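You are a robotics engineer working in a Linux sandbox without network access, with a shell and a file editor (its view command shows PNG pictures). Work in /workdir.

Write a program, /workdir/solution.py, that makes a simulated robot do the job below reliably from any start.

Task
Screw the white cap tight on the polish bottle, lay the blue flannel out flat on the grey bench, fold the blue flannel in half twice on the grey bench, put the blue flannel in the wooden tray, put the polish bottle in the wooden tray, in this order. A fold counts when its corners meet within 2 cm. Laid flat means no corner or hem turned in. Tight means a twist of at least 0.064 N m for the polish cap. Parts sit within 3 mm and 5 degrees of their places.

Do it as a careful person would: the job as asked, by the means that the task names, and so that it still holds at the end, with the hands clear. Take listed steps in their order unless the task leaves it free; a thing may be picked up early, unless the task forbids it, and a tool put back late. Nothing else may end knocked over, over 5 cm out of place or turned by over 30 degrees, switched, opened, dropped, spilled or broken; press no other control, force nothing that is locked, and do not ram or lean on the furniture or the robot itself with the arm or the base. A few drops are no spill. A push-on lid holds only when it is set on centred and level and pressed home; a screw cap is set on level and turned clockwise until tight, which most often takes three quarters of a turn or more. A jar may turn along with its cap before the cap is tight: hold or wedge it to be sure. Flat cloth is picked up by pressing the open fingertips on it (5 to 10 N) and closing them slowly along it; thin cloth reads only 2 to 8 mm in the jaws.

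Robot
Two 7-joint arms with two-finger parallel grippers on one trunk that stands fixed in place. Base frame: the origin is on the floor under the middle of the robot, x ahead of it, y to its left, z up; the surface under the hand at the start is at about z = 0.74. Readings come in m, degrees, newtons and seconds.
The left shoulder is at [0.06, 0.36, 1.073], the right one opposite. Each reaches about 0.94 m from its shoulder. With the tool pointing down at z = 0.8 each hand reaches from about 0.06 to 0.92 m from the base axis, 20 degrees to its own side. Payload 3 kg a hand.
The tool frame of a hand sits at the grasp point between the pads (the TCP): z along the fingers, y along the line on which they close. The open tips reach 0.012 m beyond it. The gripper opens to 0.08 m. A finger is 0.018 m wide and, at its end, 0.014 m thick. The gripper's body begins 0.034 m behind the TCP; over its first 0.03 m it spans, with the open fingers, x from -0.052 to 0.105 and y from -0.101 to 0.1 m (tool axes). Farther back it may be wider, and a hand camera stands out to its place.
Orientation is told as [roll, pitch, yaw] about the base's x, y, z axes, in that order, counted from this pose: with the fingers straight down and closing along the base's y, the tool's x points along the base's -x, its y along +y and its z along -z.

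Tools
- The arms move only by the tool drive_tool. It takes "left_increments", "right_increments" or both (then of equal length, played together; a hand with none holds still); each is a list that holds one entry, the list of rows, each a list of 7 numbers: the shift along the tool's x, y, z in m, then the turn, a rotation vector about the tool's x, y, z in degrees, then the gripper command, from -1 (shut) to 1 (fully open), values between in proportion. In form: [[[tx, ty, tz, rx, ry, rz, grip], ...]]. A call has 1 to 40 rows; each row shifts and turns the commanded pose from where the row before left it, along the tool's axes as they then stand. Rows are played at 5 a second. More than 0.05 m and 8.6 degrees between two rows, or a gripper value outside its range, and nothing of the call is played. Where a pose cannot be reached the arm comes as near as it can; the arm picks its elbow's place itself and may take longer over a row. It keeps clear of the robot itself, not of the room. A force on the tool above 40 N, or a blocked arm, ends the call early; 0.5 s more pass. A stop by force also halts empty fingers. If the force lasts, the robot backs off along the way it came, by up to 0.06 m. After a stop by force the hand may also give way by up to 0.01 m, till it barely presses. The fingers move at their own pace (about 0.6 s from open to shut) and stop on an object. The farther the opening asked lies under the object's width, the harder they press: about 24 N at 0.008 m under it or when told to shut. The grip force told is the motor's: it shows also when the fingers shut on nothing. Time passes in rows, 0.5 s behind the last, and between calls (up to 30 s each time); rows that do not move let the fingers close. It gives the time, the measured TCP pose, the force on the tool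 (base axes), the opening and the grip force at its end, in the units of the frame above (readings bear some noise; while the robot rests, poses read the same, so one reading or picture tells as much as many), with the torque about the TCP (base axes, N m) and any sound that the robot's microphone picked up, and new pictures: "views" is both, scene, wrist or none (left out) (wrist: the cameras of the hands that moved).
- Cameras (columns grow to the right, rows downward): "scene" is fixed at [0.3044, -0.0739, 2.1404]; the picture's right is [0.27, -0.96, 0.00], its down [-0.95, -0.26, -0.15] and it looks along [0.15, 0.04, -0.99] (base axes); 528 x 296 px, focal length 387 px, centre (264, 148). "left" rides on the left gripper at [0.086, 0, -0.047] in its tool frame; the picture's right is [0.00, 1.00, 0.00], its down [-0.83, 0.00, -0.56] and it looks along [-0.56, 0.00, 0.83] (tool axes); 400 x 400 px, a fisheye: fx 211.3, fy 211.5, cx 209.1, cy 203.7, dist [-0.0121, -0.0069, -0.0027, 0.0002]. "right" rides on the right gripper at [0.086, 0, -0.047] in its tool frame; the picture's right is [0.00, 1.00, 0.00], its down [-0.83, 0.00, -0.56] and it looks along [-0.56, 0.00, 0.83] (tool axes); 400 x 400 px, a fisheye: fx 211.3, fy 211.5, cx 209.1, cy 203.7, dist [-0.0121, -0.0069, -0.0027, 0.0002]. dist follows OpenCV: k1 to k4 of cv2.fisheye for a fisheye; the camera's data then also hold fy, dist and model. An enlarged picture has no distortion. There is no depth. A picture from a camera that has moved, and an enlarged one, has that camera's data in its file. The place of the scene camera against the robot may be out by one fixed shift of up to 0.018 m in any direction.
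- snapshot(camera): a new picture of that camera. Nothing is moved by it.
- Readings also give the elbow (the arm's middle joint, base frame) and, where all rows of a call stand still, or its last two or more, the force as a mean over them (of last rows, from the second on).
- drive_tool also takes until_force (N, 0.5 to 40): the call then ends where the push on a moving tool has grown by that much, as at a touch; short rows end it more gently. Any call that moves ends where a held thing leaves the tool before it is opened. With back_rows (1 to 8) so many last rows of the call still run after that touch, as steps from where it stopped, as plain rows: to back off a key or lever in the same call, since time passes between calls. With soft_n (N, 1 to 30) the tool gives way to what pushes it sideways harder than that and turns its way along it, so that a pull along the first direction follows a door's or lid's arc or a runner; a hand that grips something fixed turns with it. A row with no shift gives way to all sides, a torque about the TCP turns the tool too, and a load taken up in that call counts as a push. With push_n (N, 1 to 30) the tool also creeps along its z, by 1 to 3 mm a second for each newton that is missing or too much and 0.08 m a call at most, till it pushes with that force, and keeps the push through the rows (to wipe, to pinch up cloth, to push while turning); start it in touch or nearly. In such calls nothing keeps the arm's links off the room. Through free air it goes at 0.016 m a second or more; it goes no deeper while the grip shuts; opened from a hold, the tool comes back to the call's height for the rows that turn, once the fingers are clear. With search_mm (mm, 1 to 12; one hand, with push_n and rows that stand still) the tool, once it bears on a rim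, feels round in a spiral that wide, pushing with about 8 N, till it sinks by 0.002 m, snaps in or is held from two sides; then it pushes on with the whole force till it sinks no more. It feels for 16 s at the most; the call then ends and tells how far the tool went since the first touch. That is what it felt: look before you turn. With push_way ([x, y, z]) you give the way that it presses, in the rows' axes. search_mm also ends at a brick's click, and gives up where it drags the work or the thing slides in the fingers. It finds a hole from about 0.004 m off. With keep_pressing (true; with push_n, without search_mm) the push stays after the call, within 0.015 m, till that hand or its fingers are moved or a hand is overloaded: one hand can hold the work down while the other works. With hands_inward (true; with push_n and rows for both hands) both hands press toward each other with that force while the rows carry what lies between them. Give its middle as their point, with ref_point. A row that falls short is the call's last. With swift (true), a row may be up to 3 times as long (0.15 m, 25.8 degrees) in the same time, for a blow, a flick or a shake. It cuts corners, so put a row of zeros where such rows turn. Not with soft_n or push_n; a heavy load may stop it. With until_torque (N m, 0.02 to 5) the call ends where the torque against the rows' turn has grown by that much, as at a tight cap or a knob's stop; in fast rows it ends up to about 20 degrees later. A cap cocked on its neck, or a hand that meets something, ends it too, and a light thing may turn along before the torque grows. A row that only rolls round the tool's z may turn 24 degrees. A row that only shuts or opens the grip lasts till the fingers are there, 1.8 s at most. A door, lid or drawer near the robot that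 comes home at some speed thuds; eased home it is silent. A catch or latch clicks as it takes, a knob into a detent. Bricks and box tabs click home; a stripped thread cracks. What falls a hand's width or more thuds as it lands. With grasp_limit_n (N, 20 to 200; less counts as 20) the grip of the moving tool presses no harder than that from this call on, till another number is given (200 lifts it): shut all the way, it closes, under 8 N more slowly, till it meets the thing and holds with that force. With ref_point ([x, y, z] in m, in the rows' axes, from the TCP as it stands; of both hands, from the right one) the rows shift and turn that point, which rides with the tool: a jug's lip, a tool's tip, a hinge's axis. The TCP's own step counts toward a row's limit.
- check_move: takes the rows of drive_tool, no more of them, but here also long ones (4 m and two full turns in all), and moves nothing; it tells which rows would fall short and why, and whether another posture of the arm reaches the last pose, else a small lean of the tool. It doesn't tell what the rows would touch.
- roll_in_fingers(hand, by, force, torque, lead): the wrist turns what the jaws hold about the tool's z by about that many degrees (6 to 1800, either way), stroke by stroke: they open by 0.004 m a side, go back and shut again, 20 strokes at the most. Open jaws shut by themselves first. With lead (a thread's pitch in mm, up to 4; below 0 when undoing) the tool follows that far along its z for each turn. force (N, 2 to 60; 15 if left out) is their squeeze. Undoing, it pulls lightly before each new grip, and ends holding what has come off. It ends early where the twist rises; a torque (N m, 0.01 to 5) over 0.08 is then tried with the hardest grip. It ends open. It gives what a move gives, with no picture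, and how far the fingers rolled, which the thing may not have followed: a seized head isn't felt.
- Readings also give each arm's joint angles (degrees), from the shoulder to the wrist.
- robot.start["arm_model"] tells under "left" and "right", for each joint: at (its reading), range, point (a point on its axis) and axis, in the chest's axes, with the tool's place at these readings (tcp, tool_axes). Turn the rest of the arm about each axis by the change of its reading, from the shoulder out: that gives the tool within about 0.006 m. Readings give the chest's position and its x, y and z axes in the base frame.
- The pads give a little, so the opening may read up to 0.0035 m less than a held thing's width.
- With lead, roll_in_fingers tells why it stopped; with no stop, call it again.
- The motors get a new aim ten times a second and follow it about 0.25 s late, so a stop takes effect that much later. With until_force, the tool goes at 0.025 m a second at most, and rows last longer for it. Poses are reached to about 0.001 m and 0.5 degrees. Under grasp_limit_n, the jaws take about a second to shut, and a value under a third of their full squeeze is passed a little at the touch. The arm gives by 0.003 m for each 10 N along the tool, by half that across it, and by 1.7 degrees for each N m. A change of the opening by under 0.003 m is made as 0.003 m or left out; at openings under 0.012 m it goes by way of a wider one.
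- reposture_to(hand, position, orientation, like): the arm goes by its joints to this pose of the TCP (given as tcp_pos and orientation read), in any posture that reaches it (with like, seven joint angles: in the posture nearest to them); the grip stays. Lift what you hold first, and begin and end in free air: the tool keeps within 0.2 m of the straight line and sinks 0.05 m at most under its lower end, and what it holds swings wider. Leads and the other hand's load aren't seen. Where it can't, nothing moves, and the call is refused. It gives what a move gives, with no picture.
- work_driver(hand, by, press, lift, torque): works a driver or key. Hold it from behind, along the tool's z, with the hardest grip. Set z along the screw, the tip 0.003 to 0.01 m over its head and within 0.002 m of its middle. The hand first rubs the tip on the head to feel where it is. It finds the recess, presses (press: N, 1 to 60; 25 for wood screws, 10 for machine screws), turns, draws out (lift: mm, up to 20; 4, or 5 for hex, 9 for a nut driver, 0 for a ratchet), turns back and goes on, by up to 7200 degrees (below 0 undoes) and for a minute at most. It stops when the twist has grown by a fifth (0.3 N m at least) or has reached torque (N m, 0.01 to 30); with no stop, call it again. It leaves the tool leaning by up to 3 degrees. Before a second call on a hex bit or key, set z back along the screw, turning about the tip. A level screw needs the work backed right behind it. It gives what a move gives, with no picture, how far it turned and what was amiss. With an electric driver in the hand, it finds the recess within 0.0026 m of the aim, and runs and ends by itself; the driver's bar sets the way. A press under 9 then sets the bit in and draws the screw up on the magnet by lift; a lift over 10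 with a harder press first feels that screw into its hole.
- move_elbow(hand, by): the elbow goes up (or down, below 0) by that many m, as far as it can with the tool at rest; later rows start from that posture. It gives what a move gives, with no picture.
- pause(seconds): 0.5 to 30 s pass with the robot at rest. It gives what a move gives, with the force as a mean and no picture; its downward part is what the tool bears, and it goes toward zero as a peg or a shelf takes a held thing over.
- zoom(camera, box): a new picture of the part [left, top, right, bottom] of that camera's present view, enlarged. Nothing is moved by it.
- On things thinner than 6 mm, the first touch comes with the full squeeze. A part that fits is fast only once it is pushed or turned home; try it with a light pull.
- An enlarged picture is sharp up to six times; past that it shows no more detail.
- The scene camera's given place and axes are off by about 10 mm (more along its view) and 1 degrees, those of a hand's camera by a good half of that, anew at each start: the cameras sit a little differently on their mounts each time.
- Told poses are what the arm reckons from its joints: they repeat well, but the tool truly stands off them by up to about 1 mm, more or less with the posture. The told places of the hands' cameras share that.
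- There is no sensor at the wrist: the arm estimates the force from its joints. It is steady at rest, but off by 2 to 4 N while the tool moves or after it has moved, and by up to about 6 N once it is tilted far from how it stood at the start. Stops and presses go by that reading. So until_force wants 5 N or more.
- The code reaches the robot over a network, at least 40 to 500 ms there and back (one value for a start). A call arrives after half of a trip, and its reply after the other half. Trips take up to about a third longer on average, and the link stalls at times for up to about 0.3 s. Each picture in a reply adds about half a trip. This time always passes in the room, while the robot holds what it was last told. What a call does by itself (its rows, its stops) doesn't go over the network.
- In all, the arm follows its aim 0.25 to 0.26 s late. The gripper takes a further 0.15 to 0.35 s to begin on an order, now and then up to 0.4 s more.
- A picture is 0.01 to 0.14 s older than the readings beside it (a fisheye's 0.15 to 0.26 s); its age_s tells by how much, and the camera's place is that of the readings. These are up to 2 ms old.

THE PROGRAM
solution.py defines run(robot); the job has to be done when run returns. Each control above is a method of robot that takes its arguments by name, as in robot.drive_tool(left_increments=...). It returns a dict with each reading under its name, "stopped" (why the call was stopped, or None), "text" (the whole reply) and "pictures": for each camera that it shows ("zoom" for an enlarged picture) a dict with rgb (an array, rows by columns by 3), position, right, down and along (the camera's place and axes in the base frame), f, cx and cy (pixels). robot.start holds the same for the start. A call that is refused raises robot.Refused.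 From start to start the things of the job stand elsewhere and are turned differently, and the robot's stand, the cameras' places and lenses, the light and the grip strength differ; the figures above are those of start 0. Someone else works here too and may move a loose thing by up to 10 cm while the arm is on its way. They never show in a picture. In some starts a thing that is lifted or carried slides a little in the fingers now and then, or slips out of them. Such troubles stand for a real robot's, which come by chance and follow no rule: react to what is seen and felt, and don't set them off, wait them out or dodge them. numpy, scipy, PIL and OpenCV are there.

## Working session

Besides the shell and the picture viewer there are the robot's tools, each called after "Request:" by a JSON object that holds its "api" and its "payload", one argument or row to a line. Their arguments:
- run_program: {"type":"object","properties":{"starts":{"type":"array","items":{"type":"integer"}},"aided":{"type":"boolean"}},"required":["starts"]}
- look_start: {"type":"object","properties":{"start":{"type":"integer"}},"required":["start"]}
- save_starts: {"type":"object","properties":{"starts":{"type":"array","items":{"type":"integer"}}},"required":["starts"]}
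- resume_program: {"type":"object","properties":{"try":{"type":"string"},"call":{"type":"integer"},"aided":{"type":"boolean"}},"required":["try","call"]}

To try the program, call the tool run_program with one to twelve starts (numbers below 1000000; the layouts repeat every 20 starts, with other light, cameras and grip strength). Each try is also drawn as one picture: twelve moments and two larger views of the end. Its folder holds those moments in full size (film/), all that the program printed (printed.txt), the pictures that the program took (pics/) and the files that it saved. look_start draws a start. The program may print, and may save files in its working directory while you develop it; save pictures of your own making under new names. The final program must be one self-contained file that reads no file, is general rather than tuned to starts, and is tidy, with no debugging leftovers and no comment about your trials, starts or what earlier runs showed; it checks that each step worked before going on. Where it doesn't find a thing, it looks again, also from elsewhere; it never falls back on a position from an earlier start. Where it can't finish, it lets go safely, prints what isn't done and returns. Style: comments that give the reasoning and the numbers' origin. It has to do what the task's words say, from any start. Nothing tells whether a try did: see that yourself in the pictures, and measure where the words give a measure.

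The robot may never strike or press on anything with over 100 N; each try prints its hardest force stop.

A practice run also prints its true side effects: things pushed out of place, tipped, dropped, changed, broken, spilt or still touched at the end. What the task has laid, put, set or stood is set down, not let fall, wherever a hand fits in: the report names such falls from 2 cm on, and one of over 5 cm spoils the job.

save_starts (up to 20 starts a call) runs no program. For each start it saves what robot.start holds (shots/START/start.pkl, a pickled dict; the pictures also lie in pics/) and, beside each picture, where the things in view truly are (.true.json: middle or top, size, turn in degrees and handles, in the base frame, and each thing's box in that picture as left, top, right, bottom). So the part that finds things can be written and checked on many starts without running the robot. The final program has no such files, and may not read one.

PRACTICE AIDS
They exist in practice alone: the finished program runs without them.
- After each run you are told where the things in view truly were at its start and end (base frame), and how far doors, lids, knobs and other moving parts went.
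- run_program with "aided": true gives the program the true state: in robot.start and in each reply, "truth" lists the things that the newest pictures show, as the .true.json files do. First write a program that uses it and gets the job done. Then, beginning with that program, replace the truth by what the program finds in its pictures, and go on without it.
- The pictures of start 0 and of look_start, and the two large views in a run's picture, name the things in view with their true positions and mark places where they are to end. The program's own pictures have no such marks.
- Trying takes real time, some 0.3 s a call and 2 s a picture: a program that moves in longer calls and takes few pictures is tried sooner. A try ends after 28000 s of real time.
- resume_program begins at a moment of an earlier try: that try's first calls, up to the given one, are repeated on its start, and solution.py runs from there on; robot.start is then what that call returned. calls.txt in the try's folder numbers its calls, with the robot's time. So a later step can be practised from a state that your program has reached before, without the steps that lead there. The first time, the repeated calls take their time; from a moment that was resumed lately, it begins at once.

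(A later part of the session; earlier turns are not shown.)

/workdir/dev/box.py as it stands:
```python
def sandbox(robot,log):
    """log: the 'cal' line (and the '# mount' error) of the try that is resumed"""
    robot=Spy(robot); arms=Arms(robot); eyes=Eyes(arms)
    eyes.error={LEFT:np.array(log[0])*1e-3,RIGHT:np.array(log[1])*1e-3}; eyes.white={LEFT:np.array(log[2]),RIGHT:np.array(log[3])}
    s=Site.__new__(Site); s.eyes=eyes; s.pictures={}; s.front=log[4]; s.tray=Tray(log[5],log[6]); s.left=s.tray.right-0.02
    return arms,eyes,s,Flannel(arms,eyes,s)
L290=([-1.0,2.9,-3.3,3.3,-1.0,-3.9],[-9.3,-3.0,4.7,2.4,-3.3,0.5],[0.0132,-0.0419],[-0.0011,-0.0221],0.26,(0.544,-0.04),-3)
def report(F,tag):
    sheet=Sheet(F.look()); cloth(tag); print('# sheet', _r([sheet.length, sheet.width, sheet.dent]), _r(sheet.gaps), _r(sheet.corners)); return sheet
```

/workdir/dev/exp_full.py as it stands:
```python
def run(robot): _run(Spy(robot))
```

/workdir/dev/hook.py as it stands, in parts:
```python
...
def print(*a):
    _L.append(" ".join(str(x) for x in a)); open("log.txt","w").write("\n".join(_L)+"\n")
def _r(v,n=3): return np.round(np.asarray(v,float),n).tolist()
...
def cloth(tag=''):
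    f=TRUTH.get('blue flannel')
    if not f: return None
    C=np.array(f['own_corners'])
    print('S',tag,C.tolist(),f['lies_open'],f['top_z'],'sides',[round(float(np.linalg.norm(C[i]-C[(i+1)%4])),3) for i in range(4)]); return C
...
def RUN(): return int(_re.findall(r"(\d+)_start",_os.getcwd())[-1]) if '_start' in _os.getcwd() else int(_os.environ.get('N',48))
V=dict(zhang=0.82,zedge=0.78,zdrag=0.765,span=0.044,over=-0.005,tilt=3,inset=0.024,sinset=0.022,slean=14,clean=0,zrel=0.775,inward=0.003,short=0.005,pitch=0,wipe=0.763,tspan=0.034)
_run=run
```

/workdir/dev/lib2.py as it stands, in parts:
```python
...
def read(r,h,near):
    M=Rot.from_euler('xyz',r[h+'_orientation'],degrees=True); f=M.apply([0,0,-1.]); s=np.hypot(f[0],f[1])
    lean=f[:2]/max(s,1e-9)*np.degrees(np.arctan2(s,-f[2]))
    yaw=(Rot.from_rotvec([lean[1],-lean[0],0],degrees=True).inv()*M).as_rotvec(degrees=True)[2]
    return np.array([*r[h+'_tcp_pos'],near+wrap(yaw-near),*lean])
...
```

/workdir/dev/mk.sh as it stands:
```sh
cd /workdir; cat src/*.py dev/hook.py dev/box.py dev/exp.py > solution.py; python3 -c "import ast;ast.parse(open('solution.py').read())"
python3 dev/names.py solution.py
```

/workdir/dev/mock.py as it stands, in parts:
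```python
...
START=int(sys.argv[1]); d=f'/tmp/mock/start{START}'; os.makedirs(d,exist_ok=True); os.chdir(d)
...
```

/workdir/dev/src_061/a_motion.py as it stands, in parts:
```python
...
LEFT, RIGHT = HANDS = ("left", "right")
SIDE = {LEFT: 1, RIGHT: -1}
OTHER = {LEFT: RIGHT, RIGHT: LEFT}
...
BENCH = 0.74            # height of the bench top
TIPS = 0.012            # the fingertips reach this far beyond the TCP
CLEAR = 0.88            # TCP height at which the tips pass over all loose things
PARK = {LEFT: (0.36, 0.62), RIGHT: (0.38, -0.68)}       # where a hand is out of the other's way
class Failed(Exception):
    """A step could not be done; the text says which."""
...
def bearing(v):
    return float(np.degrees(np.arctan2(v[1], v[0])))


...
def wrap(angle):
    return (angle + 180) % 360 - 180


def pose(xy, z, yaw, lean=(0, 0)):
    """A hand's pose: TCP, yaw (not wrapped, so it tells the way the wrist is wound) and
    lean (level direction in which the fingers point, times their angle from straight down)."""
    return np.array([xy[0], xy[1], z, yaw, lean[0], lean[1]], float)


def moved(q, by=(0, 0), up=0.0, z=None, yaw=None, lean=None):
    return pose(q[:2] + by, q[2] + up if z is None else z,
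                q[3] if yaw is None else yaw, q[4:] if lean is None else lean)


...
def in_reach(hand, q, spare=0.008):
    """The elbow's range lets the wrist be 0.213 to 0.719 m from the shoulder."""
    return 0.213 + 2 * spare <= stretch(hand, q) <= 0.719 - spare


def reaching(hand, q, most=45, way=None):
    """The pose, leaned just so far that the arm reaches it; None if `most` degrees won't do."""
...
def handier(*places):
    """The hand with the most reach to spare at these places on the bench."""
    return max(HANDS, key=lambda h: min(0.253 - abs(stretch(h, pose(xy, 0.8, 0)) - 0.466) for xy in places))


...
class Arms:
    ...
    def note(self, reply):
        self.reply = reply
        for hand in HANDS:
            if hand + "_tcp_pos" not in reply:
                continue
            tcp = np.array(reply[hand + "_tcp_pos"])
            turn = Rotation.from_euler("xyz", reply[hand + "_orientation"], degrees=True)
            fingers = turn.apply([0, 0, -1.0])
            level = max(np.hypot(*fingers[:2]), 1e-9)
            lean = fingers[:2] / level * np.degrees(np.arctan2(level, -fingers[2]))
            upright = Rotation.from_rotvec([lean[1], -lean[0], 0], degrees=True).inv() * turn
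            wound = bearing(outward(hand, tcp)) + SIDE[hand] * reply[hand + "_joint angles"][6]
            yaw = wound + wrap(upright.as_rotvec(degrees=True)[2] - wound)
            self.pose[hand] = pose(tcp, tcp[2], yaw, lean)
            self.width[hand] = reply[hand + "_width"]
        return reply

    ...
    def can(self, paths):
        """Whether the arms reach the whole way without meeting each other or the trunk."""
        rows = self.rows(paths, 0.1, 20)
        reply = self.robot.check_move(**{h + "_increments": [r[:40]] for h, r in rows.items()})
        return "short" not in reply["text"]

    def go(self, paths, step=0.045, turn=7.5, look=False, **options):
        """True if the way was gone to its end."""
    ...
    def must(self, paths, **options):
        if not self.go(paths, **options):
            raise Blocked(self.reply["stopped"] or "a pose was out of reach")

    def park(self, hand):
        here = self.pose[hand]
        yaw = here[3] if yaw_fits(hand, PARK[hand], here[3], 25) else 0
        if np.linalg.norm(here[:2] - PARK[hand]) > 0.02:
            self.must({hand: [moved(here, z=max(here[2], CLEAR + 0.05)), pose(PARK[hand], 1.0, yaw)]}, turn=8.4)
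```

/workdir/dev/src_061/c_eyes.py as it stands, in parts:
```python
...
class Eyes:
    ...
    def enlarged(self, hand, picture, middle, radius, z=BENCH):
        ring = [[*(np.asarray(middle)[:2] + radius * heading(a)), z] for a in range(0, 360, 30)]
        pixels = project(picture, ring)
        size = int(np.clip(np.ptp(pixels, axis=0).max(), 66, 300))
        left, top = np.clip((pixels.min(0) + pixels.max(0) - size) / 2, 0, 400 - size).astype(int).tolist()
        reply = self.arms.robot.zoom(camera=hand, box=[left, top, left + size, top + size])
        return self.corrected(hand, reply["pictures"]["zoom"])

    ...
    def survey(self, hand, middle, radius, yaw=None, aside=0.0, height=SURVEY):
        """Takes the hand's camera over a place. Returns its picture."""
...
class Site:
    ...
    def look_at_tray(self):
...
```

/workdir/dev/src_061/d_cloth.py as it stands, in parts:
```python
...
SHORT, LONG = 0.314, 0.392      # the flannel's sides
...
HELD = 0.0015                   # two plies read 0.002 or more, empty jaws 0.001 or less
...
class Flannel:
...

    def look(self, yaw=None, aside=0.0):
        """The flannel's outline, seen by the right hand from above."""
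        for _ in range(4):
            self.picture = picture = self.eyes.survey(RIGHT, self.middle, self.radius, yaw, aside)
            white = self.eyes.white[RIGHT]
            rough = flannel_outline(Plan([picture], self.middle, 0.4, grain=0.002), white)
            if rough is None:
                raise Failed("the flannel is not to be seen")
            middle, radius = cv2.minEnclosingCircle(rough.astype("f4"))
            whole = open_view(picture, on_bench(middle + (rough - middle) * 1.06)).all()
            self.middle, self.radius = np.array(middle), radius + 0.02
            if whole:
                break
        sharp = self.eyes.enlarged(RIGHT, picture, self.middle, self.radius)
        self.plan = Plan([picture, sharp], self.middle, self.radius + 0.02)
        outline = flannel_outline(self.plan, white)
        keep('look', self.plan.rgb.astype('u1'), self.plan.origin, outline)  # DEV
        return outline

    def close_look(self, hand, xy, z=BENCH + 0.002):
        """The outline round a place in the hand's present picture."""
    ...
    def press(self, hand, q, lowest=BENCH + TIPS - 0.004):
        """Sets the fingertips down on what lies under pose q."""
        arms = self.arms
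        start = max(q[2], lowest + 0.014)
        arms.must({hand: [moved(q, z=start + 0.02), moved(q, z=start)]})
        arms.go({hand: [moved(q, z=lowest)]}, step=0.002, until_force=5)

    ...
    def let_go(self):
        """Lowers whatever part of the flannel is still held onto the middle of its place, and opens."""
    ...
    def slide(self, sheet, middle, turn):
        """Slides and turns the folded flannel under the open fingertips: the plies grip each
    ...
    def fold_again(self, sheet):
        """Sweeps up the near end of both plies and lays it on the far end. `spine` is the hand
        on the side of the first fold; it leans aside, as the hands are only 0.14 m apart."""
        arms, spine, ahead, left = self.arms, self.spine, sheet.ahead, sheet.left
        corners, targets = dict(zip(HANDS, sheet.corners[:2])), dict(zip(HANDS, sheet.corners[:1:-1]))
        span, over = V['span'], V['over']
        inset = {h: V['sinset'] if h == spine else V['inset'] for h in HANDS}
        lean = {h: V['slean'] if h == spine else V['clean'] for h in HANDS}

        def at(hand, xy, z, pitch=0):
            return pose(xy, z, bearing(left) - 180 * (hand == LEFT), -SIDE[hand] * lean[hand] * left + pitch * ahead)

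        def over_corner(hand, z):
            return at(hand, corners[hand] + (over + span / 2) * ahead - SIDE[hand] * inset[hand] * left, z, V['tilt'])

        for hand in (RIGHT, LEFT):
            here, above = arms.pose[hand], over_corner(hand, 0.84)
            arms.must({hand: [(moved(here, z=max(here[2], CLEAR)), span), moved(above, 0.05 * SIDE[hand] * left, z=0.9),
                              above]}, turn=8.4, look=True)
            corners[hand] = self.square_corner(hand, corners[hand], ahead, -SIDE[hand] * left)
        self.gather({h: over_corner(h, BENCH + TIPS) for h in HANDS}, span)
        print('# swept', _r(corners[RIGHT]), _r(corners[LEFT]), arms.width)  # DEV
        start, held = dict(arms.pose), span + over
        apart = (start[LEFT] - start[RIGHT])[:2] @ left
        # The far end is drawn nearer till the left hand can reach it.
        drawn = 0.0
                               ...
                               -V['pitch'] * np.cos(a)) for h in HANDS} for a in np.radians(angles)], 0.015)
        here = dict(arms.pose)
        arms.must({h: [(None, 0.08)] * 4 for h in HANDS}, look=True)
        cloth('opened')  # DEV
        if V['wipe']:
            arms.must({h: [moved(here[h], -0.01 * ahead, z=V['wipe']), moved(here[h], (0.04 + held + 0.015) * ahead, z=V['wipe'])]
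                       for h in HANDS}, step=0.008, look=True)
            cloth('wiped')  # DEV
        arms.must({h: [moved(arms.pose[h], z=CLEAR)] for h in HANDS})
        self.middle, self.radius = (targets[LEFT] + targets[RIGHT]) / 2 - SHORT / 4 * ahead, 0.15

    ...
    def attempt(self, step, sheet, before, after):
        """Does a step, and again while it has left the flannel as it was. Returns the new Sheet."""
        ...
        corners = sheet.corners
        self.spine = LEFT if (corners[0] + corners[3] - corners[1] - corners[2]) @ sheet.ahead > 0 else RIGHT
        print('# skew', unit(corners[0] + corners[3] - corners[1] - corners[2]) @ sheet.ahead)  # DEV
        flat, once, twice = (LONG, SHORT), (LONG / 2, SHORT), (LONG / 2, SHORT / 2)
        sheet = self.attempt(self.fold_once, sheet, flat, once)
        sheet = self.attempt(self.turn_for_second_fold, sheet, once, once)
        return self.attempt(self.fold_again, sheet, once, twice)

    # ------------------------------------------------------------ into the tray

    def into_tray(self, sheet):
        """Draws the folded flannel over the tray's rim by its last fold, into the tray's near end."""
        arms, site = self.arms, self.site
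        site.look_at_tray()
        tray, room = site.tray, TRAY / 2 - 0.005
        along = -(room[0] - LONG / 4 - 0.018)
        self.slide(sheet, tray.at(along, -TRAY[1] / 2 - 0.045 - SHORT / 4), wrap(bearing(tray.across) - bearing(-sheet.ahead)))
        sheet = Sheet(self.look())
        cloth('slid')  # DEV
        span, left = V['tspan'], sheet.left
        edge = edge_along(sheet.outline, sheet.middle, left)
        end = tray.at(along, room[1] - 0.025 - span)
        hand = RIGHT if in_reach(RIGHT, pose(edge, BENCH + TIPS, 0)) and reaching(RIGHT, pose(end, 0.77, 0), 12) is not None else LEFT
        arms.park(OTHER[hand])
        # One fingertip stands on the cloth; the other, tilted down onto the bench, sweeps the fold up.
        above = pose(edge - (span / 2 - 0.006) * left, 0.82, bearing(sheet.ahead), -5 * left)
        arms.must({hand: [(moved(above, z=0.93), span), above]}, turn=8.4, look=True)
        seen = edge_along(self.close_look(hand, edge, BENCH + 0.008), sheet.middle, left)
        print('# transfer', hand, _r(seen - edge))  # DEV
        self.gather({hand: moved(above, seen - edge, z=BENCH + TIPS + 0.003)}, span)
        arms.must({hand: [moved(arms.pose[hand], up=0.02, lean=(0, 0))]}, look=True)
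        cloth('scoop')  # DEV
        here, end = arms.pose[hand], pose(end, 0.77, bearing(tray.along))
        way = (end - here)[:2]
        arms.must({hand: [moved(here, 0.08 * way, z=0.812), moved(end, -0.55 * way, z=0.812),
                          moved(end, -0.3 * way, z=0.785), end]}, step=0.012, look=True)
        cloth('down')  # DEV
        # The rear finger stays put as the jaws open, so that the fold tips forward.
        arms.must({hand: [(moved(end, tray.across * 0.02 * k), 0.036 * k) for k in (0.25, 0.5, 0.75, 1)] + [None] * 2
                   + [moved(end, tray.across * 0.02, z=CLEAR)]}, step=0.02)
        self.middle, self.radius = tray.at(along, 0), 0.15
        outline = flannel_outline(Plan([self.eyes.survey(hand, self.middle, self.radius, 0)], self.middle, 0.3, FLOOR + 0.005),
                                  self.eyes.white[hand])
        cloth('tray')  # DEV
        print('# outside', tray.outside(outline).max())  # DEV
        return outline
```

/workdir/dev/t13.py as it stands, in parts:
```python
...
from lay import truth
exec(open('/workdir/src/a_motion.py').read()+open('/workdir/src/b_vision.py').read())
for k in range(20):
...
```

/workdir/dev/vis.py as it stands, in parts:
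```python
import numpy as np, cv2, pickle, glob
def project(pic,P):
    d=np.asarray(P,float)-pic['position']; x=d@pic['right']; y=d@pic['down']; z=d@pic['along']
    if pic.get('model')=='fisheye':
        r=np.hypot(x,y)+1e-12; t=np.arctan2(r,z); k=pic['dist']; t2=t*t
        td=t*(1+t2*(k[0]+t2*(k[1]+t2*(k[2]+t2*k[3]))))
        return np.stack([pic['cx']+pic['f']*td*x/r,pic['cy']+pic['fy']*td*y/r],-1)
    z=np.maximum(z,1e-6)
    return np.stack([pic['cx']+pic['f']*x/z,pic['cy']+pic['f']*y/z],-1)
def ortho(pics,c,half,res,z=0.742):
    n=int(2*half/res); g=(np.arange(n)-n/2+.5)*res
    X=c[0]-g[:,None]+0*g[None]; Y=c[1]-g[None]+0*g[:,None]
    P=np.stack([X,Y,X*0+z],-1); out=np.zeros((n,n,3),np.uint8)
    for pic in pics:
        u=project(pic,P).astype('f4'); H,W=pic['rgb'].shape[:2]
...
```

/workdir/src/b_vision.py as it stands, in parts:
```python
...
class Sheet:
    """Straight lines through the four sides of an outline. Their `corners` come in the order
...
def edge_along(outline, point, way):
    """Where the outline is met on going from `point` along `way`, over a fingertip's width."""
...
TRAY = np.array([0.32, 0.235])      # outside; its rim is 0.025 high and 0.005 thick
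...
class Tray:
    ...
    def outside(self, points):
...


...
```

```bash
cd /workdir; grep -n "not where it was" -B6 runs/060_start960/log.txt | cut -c1-200 | head -30; diff <(sed -n '/^class Bottle/,/def cap_in/p' runs/060_start960/solution.py) <(sed -n '/^class Bottle/,/def cap_in/p' src/e_bottle.py); grep -h "^cal\|# mount" runs/060_start96[01]/log.txt; grep -n "slide:\|S slid\|turn_for" runs/060_start960/log.txt | cut -c1-120; sed -n 108,114p runs/060_start961/calls.txt | cut -c1-150;  sed -n 128,145p runs/060_start960/calls.txt | cut -c1-100
```

```text
197-159 release:1265 t369+1.2(2) l[0.754, 0.012, 0.824][0, 0, -27] w69.6 F[-3, 2, 1]  
198-160 move:1418 t370+1.2(3) l[0.754, 0.011, 0.893][0, 0, -27] w69.6 F[0, 2, -1]  
199-T moved cap [0.753, 0.011, 0.845] 0 bot [0.753, 0.011, 0.797] 0 rel 191.0
200-161 survey:643 t372+2.0(3) l[0.755, 0.024, 1.04][0, 0, 0] w69.6 F[-1, 1, 0]  
201-162 move:1404 t373+0.9(1) l[0.755, 0.024, 1.04][0, 0, 0] w69.6 F[-1, 2, 0]  
202-163 home_in:1246 t374+1.6(3) l[0.757, 0.011, 0.893][0, 0, -26] w69.6 F[-2, 1, 0]  
203:# trouble the bottle is not where it was
204-T trouble cap [0.753, 0.011, 0.845] 0 bot [0.753, 0.011, 0.797] 0 rel 191.0
205-164 let_go:1363 t375+0.8(1) l[0.757, 0.011, 0.9][0, 0, -26] w69.6 F[0, 1, -1]  
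206-165 let_go:1363 t377+1.5(2) r[0.402, -0.55, 0.999][0, 0, 0] w35.7 F[1, 0, 1]  
207-166 survey:643 t378+1.8(4) l[0.756, 0.024, 1.04][0, 0, 0] w69.6 F[0, 1, 0]  
208-167 move:1404 t380+1.0(1) l[0.756, 0.024, 1.04][0, 0, 0] w69.6 F[0, 2, 0]  
209-168 home_in:1246 t381+1.5(3) l[0.757, 0.011, 0.893][0, 0, -27] w69.6 F[0, 2, 0]  
210:# trouble the bottle is not where it was
211-T trouble cap [0.753, 0.011, 0.845] 0 bot [0.753, 0.011, 0.797] 0 rel 191.0
212-169 let_go:1363 t382+0.9(1) l[0.756, 0.011, 0.9][0, 0, -27] w69.6 F[0, 0, -1]  
213-170 let_go:1363 t383+0.8(1) r[0.402, -0.55, 0.999][0, 0, 0] w35.7 F[1, 2, 0]  
214-171 survey:643 t384+1.7(3) l[0.756, 0.023, 1.04][0, 0, 0] w69.6 F[0, 1, 0]  
215-172 move:1404 t385+1.0(1) l[0.756, 0.023, 1.04][0, 0, 0] w69.6 F[0, 1, 0]  
216-173 home_in:1246 t387+1.6(3) l[0.755, 0.012, 0.893][0, 0, -27] w69.6 F[-1, 2, 0]  
217:# trouble the bottle is not where it was
218-T trouble cap [0.753, 0.011, 0.845] 0 bot [0.753, 0.011, 0.797] 0 rel 191.0
219-174 let_go:1363 t388+1.0(2) l[0.755, 0.011, 0.9][0, 0, -27] w69.6 F[0, 2, 1]  
220-175 let_go:1363 t389+0.8(1) r[0.402, -0.55, 0.999][0, 0, 0] w35.7 F[1, 2, 0]  
221-176 survey:643 t391+1.9(4) l[0.755, 0.025, 1.04][0, 0, 0] w69.6 F[0, 1, 0]  
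222-177 move:1404 t392+1.0(1) l[0.755, 0.025, 1.04][0, 0, 0] w69.6 F[0, 1, 0]  
223-178 home_in:1246 t393+1.5(3) l[0.757, 0.01, 0.893][0, 0, -27] w69.6 F[0, 2, 1]  
224:# trouble the bottle is not where it was
4,5c4,5
<         self.xy = self.cap = None
<         self.capped = False
---
>         self.xy = self.cap = self.lie = None
>         self.capped, self.pushes = False, 0
7,9c7,14
<             middle = (site.front + 0.14, site.tray.middle[1])
<             self.xy = self.xy if self.xy is not None else self.bottle_in(picture, eyes.white[hand], middle, 0.33)
<             self.cap = self.cap if self.cap is not None else self.cap_in(picture, eyes.white[hand], middle, 0.33)
---
>             view = picture, eyes.white[hand], np.array([site.front + 0.14, site.tray.middle[1]]), 0.33
>             self.xy = self.bottle_in(*view) if self.xy is None else self.xy
>             self.cap = self.cap_in(*view) if self.cap is None else self.cap
> 
>     def ground(self, xy):
>         return FLOOR if self.site.tray.outside(xy) < 0 else BENCH
> 
>     # Each finder takes a picture and the square to search in it, and returns a place or None.
12c17,18
<         return next(find_bottles(picture, white, middle, half, self.capped), None)
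---
>         return next((xy for capped in (self.capped, not self.capped)
>                      for xy in find_bottles(picture, white, middle, half, capped, self.ground(middle))), None)
cal {'left': [-2.9, 4.6, -1.2, 0.7, -0.8, -2.7], 'right': [3.1, -3.0, -0.1, -2.6, 0.6, 3.1]} {'left': array([ 0.01502252, -0.04345679], dtype=float32), 'right': array([-0.01883173, -0.03003931], dtype=float32)} site 0.31099999999999994 -0.18300659609730976 [0.634, -0.013] -12.6549213228136
# mount [3.4, -3.6, 0.0, -1.0, -3.1, -4.1] 3.6 [[2.0, -3.0], [-4.0, 4.0], [2.0, -4.0], [1.0, 5.0]]
cal {'left': [3.7, 0.4, -2.3, -7.6, 0.1, 5.3], 'right': [1.3, 0.5, -1.5, -5.2, -0.1, 3.7]} {'left': array([ 0.11192513, -0.11364555], dtype=float32), 'right': array([ 0.04208374, -0.09109831], dtype=float32)} site 0.31299999999999994 -0.12212343975443642 [0.621, 0.022] 2.383660158692651
# mount [1.7, 1.4, -1.2, 2.3, -5.6, 9.4] 3.2 [[3.0, -3.0], [-0.0, -2.0], [-2.0, -8.0], [10.0, 9.0]]
132:111 slide:1042 t242+4.0(3) r[0.436, -0.349, 0.881][0, 0, 179] w80.1 F[0, 1, 1]  
135:114 slide:1049 t254+7.4(34) r[0.502, -0.296, 0.755][0, 0, 90] w80.1 F[0, -1, 5]  
136:115 slide:1050 t255+1.1(3) r[0.502, -0.296, 0.879][0, 0, 90] w80.1 F[0, 1, 0]  
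138:S turn_for_second_fold [[0.656, -0.193, 0.741], [0.341, -0.221, 0.745], [0.335, -0.221, 0.741], [0.65, -0.2, 0.741]]
166:134 slide:1042 t306+4.8(5) r[0.601, -0.281, 0.881][0, 0, 163] w79.4 F[1, 2, 1]  
169:137 slide:1049 t317+6.5(26) r[0.549, -0.241, 0.756][0, 0, 78] w79.4 F[2, 0, 3]  
170:138 slide:1050 t318+1.2(3) r[0.549, -0.241, 0.878][0, 0, 78] w79.4 F[1, 0, 1]  
172:S slid [[0.634, -0.335, 0.743], [0.629, -0.335, 0.752], [0.63, -0.327, 0.752], [0.628, -0.328, 0.741]] 0.26 0.758 si
108 255.4 s drive_tool
109 256.8 s drive_tool
110 259.2 s drive_tool
111 259.6 s zoom
112 263.1 s drive_tool
113 267.5 s drive_tool
114 269.0 s drive_tool
128 290.0 s drive_tool
129 291.2 s drive_tool
130 295.5 s drive_tool
131 298.1 s drive_tool
132 298.2 s zoom
133 301.7 s drive_tool
134 306.5 s drive_tool
135 307.9 s drive_tool
136 310.6 s drive_tool
137 317.1 s drive_tool
138 318.3 s drive_tool
139 320.4 s drive_tool
140 320.6 s zoom
141 324.2 s drive_tool
142 325.2 s drive_tool
143 327.6 s drive_tool
144 332.7 s drive_tool
145 333.7 s drive_tool
```

```bash
cd /workdir; python3 - <<'EOF'
import re
p='src/d_cloth.py'; s=open(p).read()
i=s.index('    # ------------------------------------------------------------ into the tray')
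s=s[:i]+'''    # ------------------------------------------------------------ into the tray

    def draw_in(self, sheet, along, span):
        """Pinches the last fold, which faces the tray, and draws the flannel over the rim by it.
        The pinch is narrow: a wide one takes more of the top ply than of the bottom one, and
        then pulls the top ply off the others."""
        arms, tray = self.arms, self.site.tray
        left = sheet.left
        edge = edge_along(sheet.outline, sheet.middle, left)
        end = pose(tray.at(along, SHORT / 4 - 0.016), 0.77, bearing(tray.along))
        hand = RIGHT if in_reach(RIGHT, pose(edge, BENCH + TIPS, 0)) and reaching(RIGHT, end, 12) is not None else LEFT
        arms.park(OTHER[hand])
        above = pose(edge - (span / 2 - 0.006) * left, 0.82, bearing(sheet.ahead), -2 * left)
        arms.must({hand: [(moved(arms.pose[hand], z=max(arms.pose[hand][2], 0.93)), span), moved(above, z=0.93), above]},
                  turn=8.4, look=True)
        seen = edge_along(self.close_look(hand, edge, BENCH + 0.008), sheet.middle, left)
        print('# transfer', hand, _r(seen - edge))  # DEV
        self.press(hand, moved(above, seen - edge, z=0.772 + 0.02 * (tray.outside(edge) < 0.01)))
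        # The finger on the cloth stays put, pinning the plies, while the other sweeps the fold up to it.
        here, count = arms.pose[hand], round(span / 0.004)
        shut = [(moved(here, -left * min(span * k / count, span - 0.007) / 2), span * max(0, 1 - (k + 1) / count))
                for k in range(count + 1)]
        arms.go({hand: [None] * 4 + shut + [None] * 2}, push_n=14)
        arms.must({hand: [moved(arms.pose[hand], up=0.02, lean=(0, 0))]})
        cloth('scoop')  # DEV
        if arms.width[hand] < HELD:
            raise Failed("the folded flannel is not in the jaws")
        # the hand stays high till the trailing edge is over the rim
        way = (end - arms.pose[hand])[:2]
        arms.must({hand: [moved(end, -share * way, z=z) for share, z in ((0.92, 0.812), (0.3, 0.812), (0.13, 0.805), (0, end[2]))]},
                  step=0.012)
        cloth('down')  # DEV
        arms.must({hand: [(None, 0.024)] * 3 + [moved(end, z=CLEAR)]}, step=0.02)
        self.middle = tray.at(along, 0)

    def into_tray(self, sheet):
        """Lays the folded flannel in the tray's near end. Returns its outline there."""
        site = self.site
        site.look_at_tray()
        along = LONG / 4 + 0.023 - TRAY[0] / 2
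        for span in (0.023, 0.023, 0.028, 0.034):
            tray = site.tray
            try:
                if tray.outside(sheet.outline).min() > 0:
                    beside = tray.at(along, -TRAY[1] / 2 - 0.04 - SHORT / 4)
                    facing = sheet.ahead if sheet.length < sheet.width else -sheet.left
                    turn = wrap(bearing(-tray.across) - bearing(facing))
                    if abs(turn) > 5 or np.linalg.norm(sheet.middle - beside) > 0.015:
                        self.slide(sheet, beside, turn)
                        sheet = Sheet(self.look())
                cloth('slid')  # DEV
                self.draw_in(sheet, along, span)
            except Failed as trouble:
                print('# trouble', trouble)  # DEV
                self.let_go()
            site.look_at_tray()
            sheet = Sheet(self.look(hand=handier(self.middle)))
            cloth('tray')  # DEV
            print('# outside', site.tray.outside(sheet.outline).max(), _r([sheet.length, sheet.width, sheet.dent]), _r(sheet.gaps))  # DEV
            if site.tray.outside(sheet.outline).max() < 0:
                return sheet.outline
        raise Failed("the flannel does not lie in the tray")
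'''
s=s.replace('''    def look(self, yaw=None, aside=0.0):
        """The flannel's outline, seen by the right hand from above."""
        for _ in range(4):
            self.picture = picture = self.eyes.survey(RIGHT, self.middle, self.radius, yaw, aside)
            white = self.eyes.white[RIGHT]
''','''    def look(self, yaw=None, aside=0.0, hand=RIGHT):
        """The flannel's outline, seen from above."""
        for _ in range(4):
            self.picture = picture = self.eyes.survey(hand, self.middle, self.radius, yaw, aside)
            white = self.eyes.white[hand]
''').replace("sharp = self.eyes.enlarged(RIGHT, picture","sharp = self.eyes.enlarged(hand, picture")
s=s.replace('''        lean = {h: V['slean'] if h == spine else V['clean'] for h in HANDS}

''','''
''').replace('''        for hand in (RIGHT, LEFT):
            here, above = arms.pose[hand], over_corner(hand, 0.84)
''','''        # the least lean at which the arms keep clear of each other with 0.006 m to spare
        for on_fold, on_hems in ((14, 0), (18, 0), (21, 0), (21, 5), (21, 10), (21, 15), (21, 20)):
            lean = {spine: on_fold if spine == RIGHT else 14, OTHER[spine]: on_hems}
            way = [(0, 0.05, 0.93), (0, -0.003, 0.84), (0, -0.003, 0.755), (0.1, -0.003, 0.85), (0.17, -0.003, 0.77)]
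            if arms.can({h: [moved(over_corner(h, z), x * ahead + SIDE[h] * y * left) for x, y, z in way] for h in HANDS}):
                break
        print('# lean', lean)  # DEV
        for hand in (RIGHT, LEFT):
            here, above = arms.pose[hand], over_corner(hand, 0.84)
''')
s=s.replace('''        arms.must({h: [moved(arms.pose[h], z=CLEAR)] for h in HANDS})
        self.middle, self.radius = (targets''','''        arms.must({h: [moved(arms.pose[h], 0.02 * SIDE[h] * left, z=CLEAR)] for h in HANDS})
        self.middle, self.radius = (targets''')
s=s.replace('''        for hand in HANDS:
            if hand not in holding:
                arms.go({hand: [(moved(arms.pose[hand], up=0.02), 0.04)]})
                self.arms.park(hand)
''','''        empty = [h for h in HANDS if h not in holding and arms.pose[h][2] < 0.95]
        if empty:
            arms.go({h: [(moved(arms.pose[h], (0, 0.02 * SIDE[h]), up=0.04), 0.04)] for h in empty})
        if len(holding) == 1:
            arms.park(OTHER[holding[0]])
''')
open(p,'w').write(s)
p='src/a_motion.py'; s=open(p).read()
s=s.replace('''            self.must({hand: [moved(here, z=max(here[2], CLEAR + 0.05)), pose(PARK[hand], 1.0, yaw)]}, turn=8.4)''','''            up = moved(here, (0, 0.02 * SIDE[hand]), z=max(here[2], CLEAR + 0.05))
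            self.must({hand: [up, pose(PARK[hand], 1.0, yaw)]}, turn=8.4)''')
open(p,'w').write(s)
EOF
cat >> dev/box.py <<'EOF'
L960=([-2.9,4.6,-1.2,0.7,-0.8,-2.7],[3.4,-3.6,0.0,-1.0,-3.1,-4.1],[0.015,-0.0435],[-0.0188,-0.030],0.311,(0.634,-0.013),-12.65)
L961=([3.7,0.4,-2.3,-7.6,0.1,5.3],[1.7,1.4,-1.2,2.3,-5.6,9.4],[0.1119,-0.1136],[0.0421,-0.0911],0.313,(0.621,0.022),2.38)
EOF
cat > dev/exp.py <<'EOF'
def run(robot):
    arms,eyes,site,F=sandbox(robot,{960:L960,961:L961}.get(START,L290)); n=RUN()
    try:
        F.middle,F.radius=np.array({960:[0.55,-0.25],961:[0.5,-0.24]}.get(START,[0.49,-0.27])),0.2
        sheet=report(F,'begin')
        if sheet.length>0.25:
            F.spine=RIGHT
            sheet=F.attempt(F.fold_again,sheet,(LONG/2,SHORT),(LONG/2,SHORT/2))
        F.into_tray(sheet)
    except Failed as e: print('FAILED',e)
EOF
sh dev/mk.sh; cp dev/exp.py /tmp/e.py; cp dev/exp_full.py dev/exp.py; sh dev/mk.sh; for s in 960 961 972; do python3 dev/mock.py $s FAILED Not '# trouble' '# lean' '# outside' | tail -8; done; cp /tmp/e.py dev/exp.py; sh dev/mk.sh; cat dev/mock.py
```

```text
960 t=451
# lean {'right': 14, 'left': 0}
# outside 0.19631844250287972 [0.194, 0.155, 0.0] [0.001, 0.001, 0.001, 0.001]
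# outside 0.19630460449033765 [0.194, 0.155, 0.0] [0.001, 0.001, 0.001, 0.001]
# outside 0.19630156976978175 [0.194, 0.155, 0.0] [0.001, 0.001, 0.001, 0.001]
# outside 0.1963075853470978 [0.194, 0.155, 0.0] [0.001, 0.001, 0.001, 0.001]
FAILED the flannel does not lie in the tray
Not done: put the flannel in the tray; put the bottle in the tray
961 t=490
# lean {'right': 14, 'left': 0}
# outside 0.19668835794869788 [0.194, 0.155, 0.001] [0.001, 0.001, 0.001, 0.001]
# outside 0.19672113969951427 [0.194, 0.155, 0.001] [0.001, 0.001, 0.001, 0.001]
# outside 0.19665091130800988 [0.194, 0.155, 0.0] [0.001, 0.001, 0.001, 0.001]
# outside 0.19673687560929054 [0.194, 0.155, 0.0] [0.001, 0.001, 0.001, 0.001]
FAILED the flannel does not lie in the tray
Not done: put the flannel in the tray; put the bottle in the tray
972 t=515
# lean {'left': 14, 'right': 0}
# outside 0.1963749298927227 [0.194, 0.155, 0.0] [0.001, 0.001, 0.001, 0.001]
# outside 0.19632742964608257 [0.194, 0.155, 0.0] [0.001, 0.001, 0.001, 0.001]
# outside 0.19631290947119212 [0.194, 0.155, 0.0] [0.001, 0.001, 0.001, 0.001]
# outside 0.19632513602539814 [0.194, 0.155, 0.0] [0.001, 0.001, 0.001, 0.001]
FAILED the flannel does not lie in the tray
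Not done: put the flannel in the tray; put the bottle in the tray
# kinematic stand-in for smoke tests: python3 dev/mock.py START
import sys,os,pickle,numpy as np,cv2
sys.path.insert(0,'/workdir/dev'); from lay import truth
from scipy.spatial.transform import Rotation as Rot
START=int(sys.argv[1]); d=f'/tmp/mock/start{START}'; os.makedirs(d,exist_ok=True); os.chdir(d)
S={}; exec(compile(open('/workdir/solution.py').read(),'solution.py','exec'),S)
T=truth(START%20); st=pickle.load(open(f'/workdir/shots/{START%20}/start.pkl','rb'))
W=dict(cloth=np.array(T['blue flannel']['own_corners'])[[3,0,2],:2],bottle=np.array(T['polish bottle']['centre'][:2]),cap=np.array([*T['polish cap']['centre'][:2],.757]) if 'polish cap' in T else np.array([.44,.05,.757]),capped=False,turned=0)
tray=S['Tray'](T['care tray']['top'][:2],T['care tray']['yaw']+90); front=T['grey bench']['top'][0]-.435
def rect(c,yaw,l,w): u=S['heading'](yaw); v=S['leftward'](u); return np.array([c-u*l/2+v*w/2,c-u*l/2-v*w/2,c+u*l/2-v*w/2,c+u*l/2+v*w/2])
def render(p,n):
    px=np.stack(np.meshgrid(np.arange(n),np.arange(n)),-1); q=(px-[p['cx'],p['cy']])/p['f']
    if p.get('model'): r=np.linalg.norm(q,axis=-1,keepdims=True)+1e-9; v=np.dstack([q/r*np.sin(r),np.cos(r)])
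    else: v=np.dstack([q,np.ones((n,n))])
    v=v@np.array([p['right'],p['down'],p['along']]); at=lambda z:p['position'][:2]+v[...,:2]*((z-p['position'][2])/np.minimum(v[...,2:],-1e-3))
    im=np.full((n,n,3),120,'u1'); im[at(.74)[...,0]<front]=(50,40,35); im[tray.outside(at(.765))<0]=(85,55,42)
    xy=at(.742); C=W['cloth']; sd=np.array([(xy-a)@S['leftward'](b-a) for a,b in zip(C,np.roll(C,-1,0))]); im[((sd>0).all(0)|(sd<0).all(0))&(xy[...,0]>front)]=(50,85,130)
    im[np.linalg.norm(at(W['cap'][2])-W['cap'][:2],axis=-1)<.0125]=215
    for z in np.arange(.74,.826,.004): im[np.linalg.norm(at(z)-W['bottle'],axis=-1)<.021]=(95,45,12)
    im[np.linalg.norm(at(.845)-W['bottle'],axis=-1)<.011]=(95,45,12)
    im[np.linalg.norm(at(.848 if W['capped'] else .8455)-W['bottle'],axis=-1)<(.0125 if W['capped'] else .0082)]=215
    return im
class Robot:
    class Refused(Exception): pass
    def __init__(s):
        s.t=0; s.p={h:np.array(st[h+'_tcp_pos']) for h in S['HANDS']}; s.R={h:np.diag([-1.,1,-1]) for h in s.p}; s.w={h:.08 for h in s.p}; s.yaw={h:0. for h in s.p}; s.held={h:None for h in s.p}
        s.start=dict(st,**s.reply([])); s.start['pictures']=st['pictures']
    def cam(s,h):
        R=s.R[h]; return dict(position=s.p[h]+R@[.086,0,-.047],right=R@[0,1,0],down=R@[-.829,0,-.559],along=R@[-.559,0,.829],f=211.,fy=211.,cx=205.,cy=203.,dist=[0,0,0,0],model='fisheye')
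    def reply(s,views,stopped=None,text=''):
        r=dict(time_s=s.t,stopped=stopped,text=text,pictures={})
        for h in s.p:
            r[h+'_tcp_pos']=s.p[h].copy(); r[h+'_orientation']=Rot.from_matrix(s.R[h]@np.diag([-1.,1,-1])).as_euler('xyz',degrees=True); r[h+'_width']=max(s.w[h],{'cap':.024,'bottle':.041,None:.003}[s.held[h]])
            r[h+'_grasp_force']=0; r[h+'_contact_force']=[0,0,0]; r[h+'_ft_torque']=[0,0,0]
            j=S['SIDE'][h]*(s.yaw[h]-S['bearing'](S['outward'](h,s.p[h]))); r[h+'_joint angles']=[0]*6+[j]
            if not -209<j<119: print('JOINT7',h,round(j),sys._getframe(5).f_code.co_name)
            if h in views: c=s.cam(h); r['pictures'][h]=dict(c,rgb=render(c,400))
        C=W['cloth'] if len(W['cloth'])==4 else W['cloth'][[0,1,2,2]]
        r['truth']=[v for k,v in T.items() if k!='blue flannel']+[dict(T['blue flannel'],own_corners=np.c_[C,[.741]*4].tolist())]
        return r
    def drive_tool(s,views=None,**k):
        hs=[h for h in s.p if h+'_increments' in k]; stop=None
        for h in hs:
            rows=k[h+'_increments'][0]; assert 0<len(rows)<=40; s.t+=.2*len(rows)/len(hs)+.5
            for r in rows:
                r=np.array(r); assert np.linalg.norm(r[:3])<=.05 and abs(r[6])<=1+1e-9 and (np.linalg.norm(r[3:6])<=8.6 or (np.linalg.norm(np.r_[r[:3]*100,r[3:5]])<1e-3 and abs(r[5])<=24)),r
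                s.p[h]=s.p[h]+s.R[h]@r[:3]; s.R[h]=s.R[h]@Rot.from_rotvec(r[3:6],degrees=True).as_matrix(); s.yaw[h]-=r[5]; w0=s.w[h]; s.w[h]=(r[6]+1)*.04
                onb=np.linalg.norm(s.p[h][:2]-W['bottle'])<.008; floor=.752
                if s.w[h]<.02<w0 and not s.held[h]:
                    if onb and s.p[h][2]<.83: s.held[h]='bottle'
                    elif np.linalg.norm(s.p[h]-W['cap'])<.012: s.held[h]='cap'
                if s.held[h]=='cap' and s.w[h]>.026 and not W['capped']: W['cap'][2]=.757+.005*(tray.outside(W['cap'][:2])<0)
                if s.w[h]>{'cap':.026,'bottle':.043,None:0}[s.held[h]]: s.held[h]=None
                if s.held[h]=='bottle': W['bottle']=s.p[h][:2].copy(); floor=.819+.005*(tray.outside(W['bottle'])<0)
                if s.held[h]=='cap' and not W['capped']:
                    W['cap']=s.p[h]+[0,0,.002]
                    if onb and s.p[h][2]<.852: W['capped']=True
                if W['capped']: W['cap']=np.append(W['bottle'],.848)
                if onb and s.held[h]=='cap': floor=.8505 if W['turned']<200 else .8475; W['turned']+=r[5]
                elif onb and s.w[h]<.01 and not s.held[h]: floor=.861
                if s.p[h][2]<floor and (k.get('until_force') or k.get('push_n')):
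                    s.p[h][2]=floor
                    if k.get('until_force'): stop='the push grew'; break
        return s.reply(hs if views else [],stop)
    def check_move(s,**k): return dict(text='ok')
    def snapshot(s,camera): return s.reply([camera]) if camera!='scene' else dict(s.reply([]),pictures=st['pictures'])
    def pause(s,seconds): return s.reply([])
    def zoom(s,camera,box):
        c=s.cam(camera); q=(np.array([box[0]+box[2],box[1]+box[3]])/2-[c['cx'],c['cy']])/211; r=np.linalg.norm(q)+1e-9
        a=np.append(q/r*np.sin(r),np.cos(r))@np.array([c['right'],c['down'],c['along']]); rt=S['unit'](np.cross(c['down'],a))
        z=dict(position=c['position'],along=a,right=rt,down=np.cross(a,rt),cx=250.,cy=250.,f=250/np.tan((box[2]-box[0])/2/211)); return dict(s.reply([]),pictures={'zoom':dict(z,rgb=render(z,500))})
F=S['Flannel']; R=Robot()
def after(name,fn):
    old=getattr(F,name)
    def new(self,*a,**k): r=old(self,*a,**k); fn(self,*a); return r
    setattr(F,name,new)
after('bring_near',lambda f,c:W.update(cloth=W['cloth']+R.p['right'][:2]-c.tip))
after('hang_and_lay',lambda f,a,b:W.update(cloth=rect((R.p['left']+R.p['right'])[:2]/2-[.196,0],0,.389,.311)))
after('draw_on',lambda f,s,by:W.update(cloth=W['cloth']+[by,0]))
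after('fold_once',lambda f,*a:W.update(cloth=rect(f.middle,0,.196,.311)))
after('fold_again',lambda f,*a:W.update(cloth=rect(f.middle,0,.157,.196)))
after('slide',lambda f,s,m,t:W.update(cloth=rect(m,t+S['bearing'](s.ahead),s.length,s.width)))
after('gather',lambda f,g,s:W.update(cloth=rect(tray.at(-.04,0),S['bearing'](tray.along),.196,.157)) if len(g)==1 else None)
if os.environ.get('BOX'): W['cloth']=rect(np.array([0.51,-0.30]),0,.314,.196) if os.environ['BOX']=='1' else np.array([[.304,-.189],[.288,-.503],[.679,-.527],[.693,-.222]])
S['run'](R); print(START,'t=%.0f'%R.t)
if os.path.exists('log.txt'): print(*[l[:150] for l in open('log.txt').read().split('\n') if l.startswith(tuple(sys.argv[2:]) or ('FAILED','Not'))],sep='\n')
```

```bash
cd /workdir; sed -i "s/^after('gather'.*/after('draw_in',lambda f,*a:W.update(cloth=rect(tray.at(-.04,0),S['bearing'](tray.along),.196,.157)))/" dev/mock.py; cp dev/exp_full.py dev/exp.py; sh dev/mk.sh; for s in 960 965; do python3 dev/mock.py $s FAILED Not '# trouble' '# lean' '# outside' | tail -8; done; cp /tmp/e.py dev/exp.py; sh dev/mk.sh
```

```text
960 t=396
# lean {'right': 14, 'left': 0}
# outside -0.02231441367743181 [0.195, 0.156, 0.0] [0.001, 0.001, 0.0, 0.001]
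965 t=380
# lean {'right': 14, 'left': 0}
# outside -0.022829998823343023 [0.195, 0.156, 0.001] [0.001, 0.001, 0.001, 0.001]
```

Request:
{"api": "resume_program", "payload": {
  "try": "060_start961",
  "call": 111,
  "aided": true
}}

```text
start 961: the program ran to its end; ended at 394 s after 42 calls; force stops 0; side effects: none; picture: runs/075_start961/film.png
truly, at the start (base frame, m): polish bottle middle [0.41, 0.143, 0.792], turned 175.0 degrees; polish cap middle [0.323, -0.166, 0.748], turned -79.0 degrees; blue flannel middle [0.58, -0.366, 0.763], its own corners [[0.465, -0.386, 0.742], [0.584, -0.436, 0.741], [0.711, -0.37, 0.742], [0.541, -0.248, 0.742]], 26% lying open; grey bench top [0.745, 0.118, 0.74], turned -90.0 degrees; care tray top [0.617, 0.022, 0.745], turned -88.0 degrees; black power plug middle [0.513, 0.188, 0.745], turned -170.0 degrees; white power plug middle [0.463, 0.181, 0.745], turned -168.0 degrees; white power lead middle [0.463, 0.29, 0.742]; orange patch plug middle [0.413, 0.222, 0.746], turned -160.0 degrees; black power lead middle [0.513, 0.34, 0.742]; wooden tray middle [0.617, 0.022, 0.752], turned -88.0 degrees; orange patch lead middle [0.413, 0.325, 0.743]; blue patch plug middle [0.363, 0.305, 0.746], turned -162.0 degrees; white power plug middle [0.463, 0.399, 0.745], turned -167.0 degrees; orange patch plug middle [0.413, 0.428, 0.746], turned -160.0 degrees; pedalboard middle [0.656, 0.485, 0.78], turned -90.0 degrees
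truly, at the end (base frame, m): polish bottle middle [0.416, 0.139, 0.792], turned -36.0 degrees; polish cap middle [0.416, 0.139, 0.84], turned 25.0 degrees; blue flannel middle [0.582, 0.019, 0.749], its own corners [[0.68, -0.052, 0.748], [0.672, -0.06, 0.747], [0.675, -0.058, 0.759], [0.675, -0.049, 0.746]], 25% lying open; grey bench top [0.745, 0.118, 0.74], turned -90.0 degrees; care tray top [0.617, 0.022, 0.745], turned -88.0 degrees; wooden tray middle [0.617, 0.022, 0.752], turned -88.0 degrees; tailpiece middle [0.675, -0.765, 0.747], turned -94.0 degrees; saddle bridge middle [0.675, -0.83, 0.746], turned -85.0 degrees; black power plug middle [0.513, 0.188, 0.745], turned -170.0 degrees; white power plug middle [0.463, 0.181, 0.745], turned -168.0 degrees
```

```bash
cd /workdir; python3 dev/st.py '075*' '.' '.'; grep check runs/075*/log.txt | cut -c1-250
```

```text
== 075_start961
 begin   0.51 top6 z2,4,1,1 0-3 (7,2) 1-2 (6,-1) w79.8
  # sheet [0.315, 0.195, 0.002] [0.007, 0.0, 0.001, 0.004] [[0.341, -0.146], [0.351, -0.34], [0.662, -0.332], [0.66, -0.136]]
  # lean {'right': 21, 'left': 0}
 swept   0.48 top21 z3,21,2,1 0-3 (7,4) 1-2 (0,-14) w6.6 w6.3
  # swept [0.351, -0.345] [0.341, -0.151] {'left': 0.0066, 'right': 0.0063}
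 carry   0.3 top122 z4,122,97,1 (4,5) (-153,-30) (-153,-18) at (629,-133) MAX 199 w5.1 w6.0
  # target [0.645, -0.327] [0.632, -0.134]
 carry   0.26 top94 z4,94,69,1 (4,5) (-76,-25) (-76,-13) at (629,-133) MAX 124 w5.1 w6.0
  # target [0.647, -0.327] [0.631, -0.133]
 carry   0.25 top43 z4,43,22,1 (4,4) (-40,-22) (-41,-9) at (629,-133) MAX 64 w5.1 w6.0
 opened  0.26 top22 z2,6,19,1 (4,5) (14,-6) (-3,-2) at (629,-133) MAX 21 w80.1 w80.1
 wiped   0.26 top21 z3,1,8,1 (4,5) (15,-2) (18,-2) at (633,-134) MAX 19 w80.1 w80.1
 fold_again 0.26 top21 z2,2,13,1 (4,4) (14,-3) (15,-2) at (633,-133) MAX 19 w80.1
  # sheet [0.158, 0.199, 0.002] [0.002, 0.002, 0.001, 0.001] [[0.489, -0.134], [0.498, -0.336], [0.655, -0.326], [0.647, -0.131]]
 slid    0.26 top21 z2,1,14,1 (5,-4) (-4,-14) (-2,-15) at (690,-278) MAX 19 w80.1
  # transfer right [0.0, -0.005]
 scoop   0.24 top30 z2,1,14,1 (5,-4) (-3,-14) (-2,-13) at (689,-275) MAX 18 w4.8
 down    0.24 top34 z8,7,20,6 (5,-3) (-3,-11) (-1,-10) at (675,-49) MAX 17 w4.8
 tray    0.25 top27 z8,7,19,6 (5,-3) (-3,-11) (0,-9) at (675,-49) MAX 15 w80.1
  # outside -0.020393973663007714 [0.2, 0.16, 0.001] [0.002, 0.002, 0.001, 0.004]
4 fold_again:1113 check left hand would fall short: row 10 (row 10: the arm would meet the other arm; short by 0.013 m and 0.0 degrees; another posture of the arm reaches the last pose)
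5 fold_again:1113 check left hand would fall short: row 12, 13 (row 12: the arm would meet the other arm; short by 0.004 m and 0.0 degrees; another posture of the arm reaches the last pose)
6 fold_again:1113 check every row is in reach
```

```bash
cd /workdir; sed -i 's/short=0.005/short=0.013/' dev/hook.py; cat dev/src.py dev/looks.py dev/looks_all.py; ls runs | awk -F_ '{print $1}' | uniq -c | awk '$1>1' | tr '\n' ' '
```

```text
import glob
for f in sorted(glob.glob('/workdir/src/*.py')): exec(open(f).read())
def keep(*a): pass
import pickle,sys; sys.path.insert(0,'/workdir/dev'); from mont import mont
def load(pat,tag):
    for f in sorted(glob.glob('/workdir/runs/'+pat+'/keep.pkl'),key=lambda f:int(f.split('start')[-1].split('/')[0])):
        for k in pickle.load(open(f,'rb')):
            if k[0]==tag: yield int(f.split('start')[-1].split('/')[0]),k[1],k[2]
def top(plan): return np.ascontiguousarray(np.clip(plan.rgb,0,255).astype('u1')[:,:,::-1].transpose(1,0,2)[::-1,::-1])
import sys; sys.path.insert(0,'/workdir/dev')
from vis import *; from mont import mont
ims=[];L=[]
for pat in sys.argv[2:]:
  for f in sorted(glob.glob(pat+'/looks.pkl')):
    for tag,pic,T in pickle.load(open(f,'rb')):
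        c=np.array(T['centre']); half=0.2 if T['lies_open']>0.35 else 0.15; res=half/190
        im=ortho([pic],c,half,res)[:,:,::-1].copy()
        for i,p in enumerate(T['own_corners']): cv2.circle(im,opx(c,half,res,p),7,(0,0,255),1); cv2.putText(im,str(i),tuple(np.add(opx(c,half,res,p),(-8+5*i,16))),0,0.35,(0,0,255))
        ims.append(im);L.append(f.split('/')[-2]+' '+tag+' %.2f'%T['lies_open'])
mont(ims,'/workdir/dev/m.png',int(sys.argv[1]),1,L)
exec(open('/workdir/dev/src.py').read())
D=[]
for f in sorted(glob.glob('/workdir/runs/*/keep.pkl')):
    try: K=pickle.load(open(f,'rb'))
    except Exception as e: continue
    n=0
    for tag,th,T in K:
        if tag=='look' and 'blue flannel' in T and th[2] is not None:
            D.append((f.split('/')[-2],n,th[2],np.array(T['blue flannel']['own_corners']),T['blue flannel']['lies_open'],th[0],th[1])); n+=1
pickle.dump(D,open('/workdir/dev/looks.pkl','wb'))
print(len(D),sorted({int(d[0].split('start')[1])%20 for d in D if d[1]==0}))
     10 011       6 012       6 013       6 015       6 020       3 021       6 022       6 023       3 024       6 025      12 026      12 027      12 028      12 029      12 030      12 031      12 032      12 033      12 034      12 040      12 060      12 061 
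```

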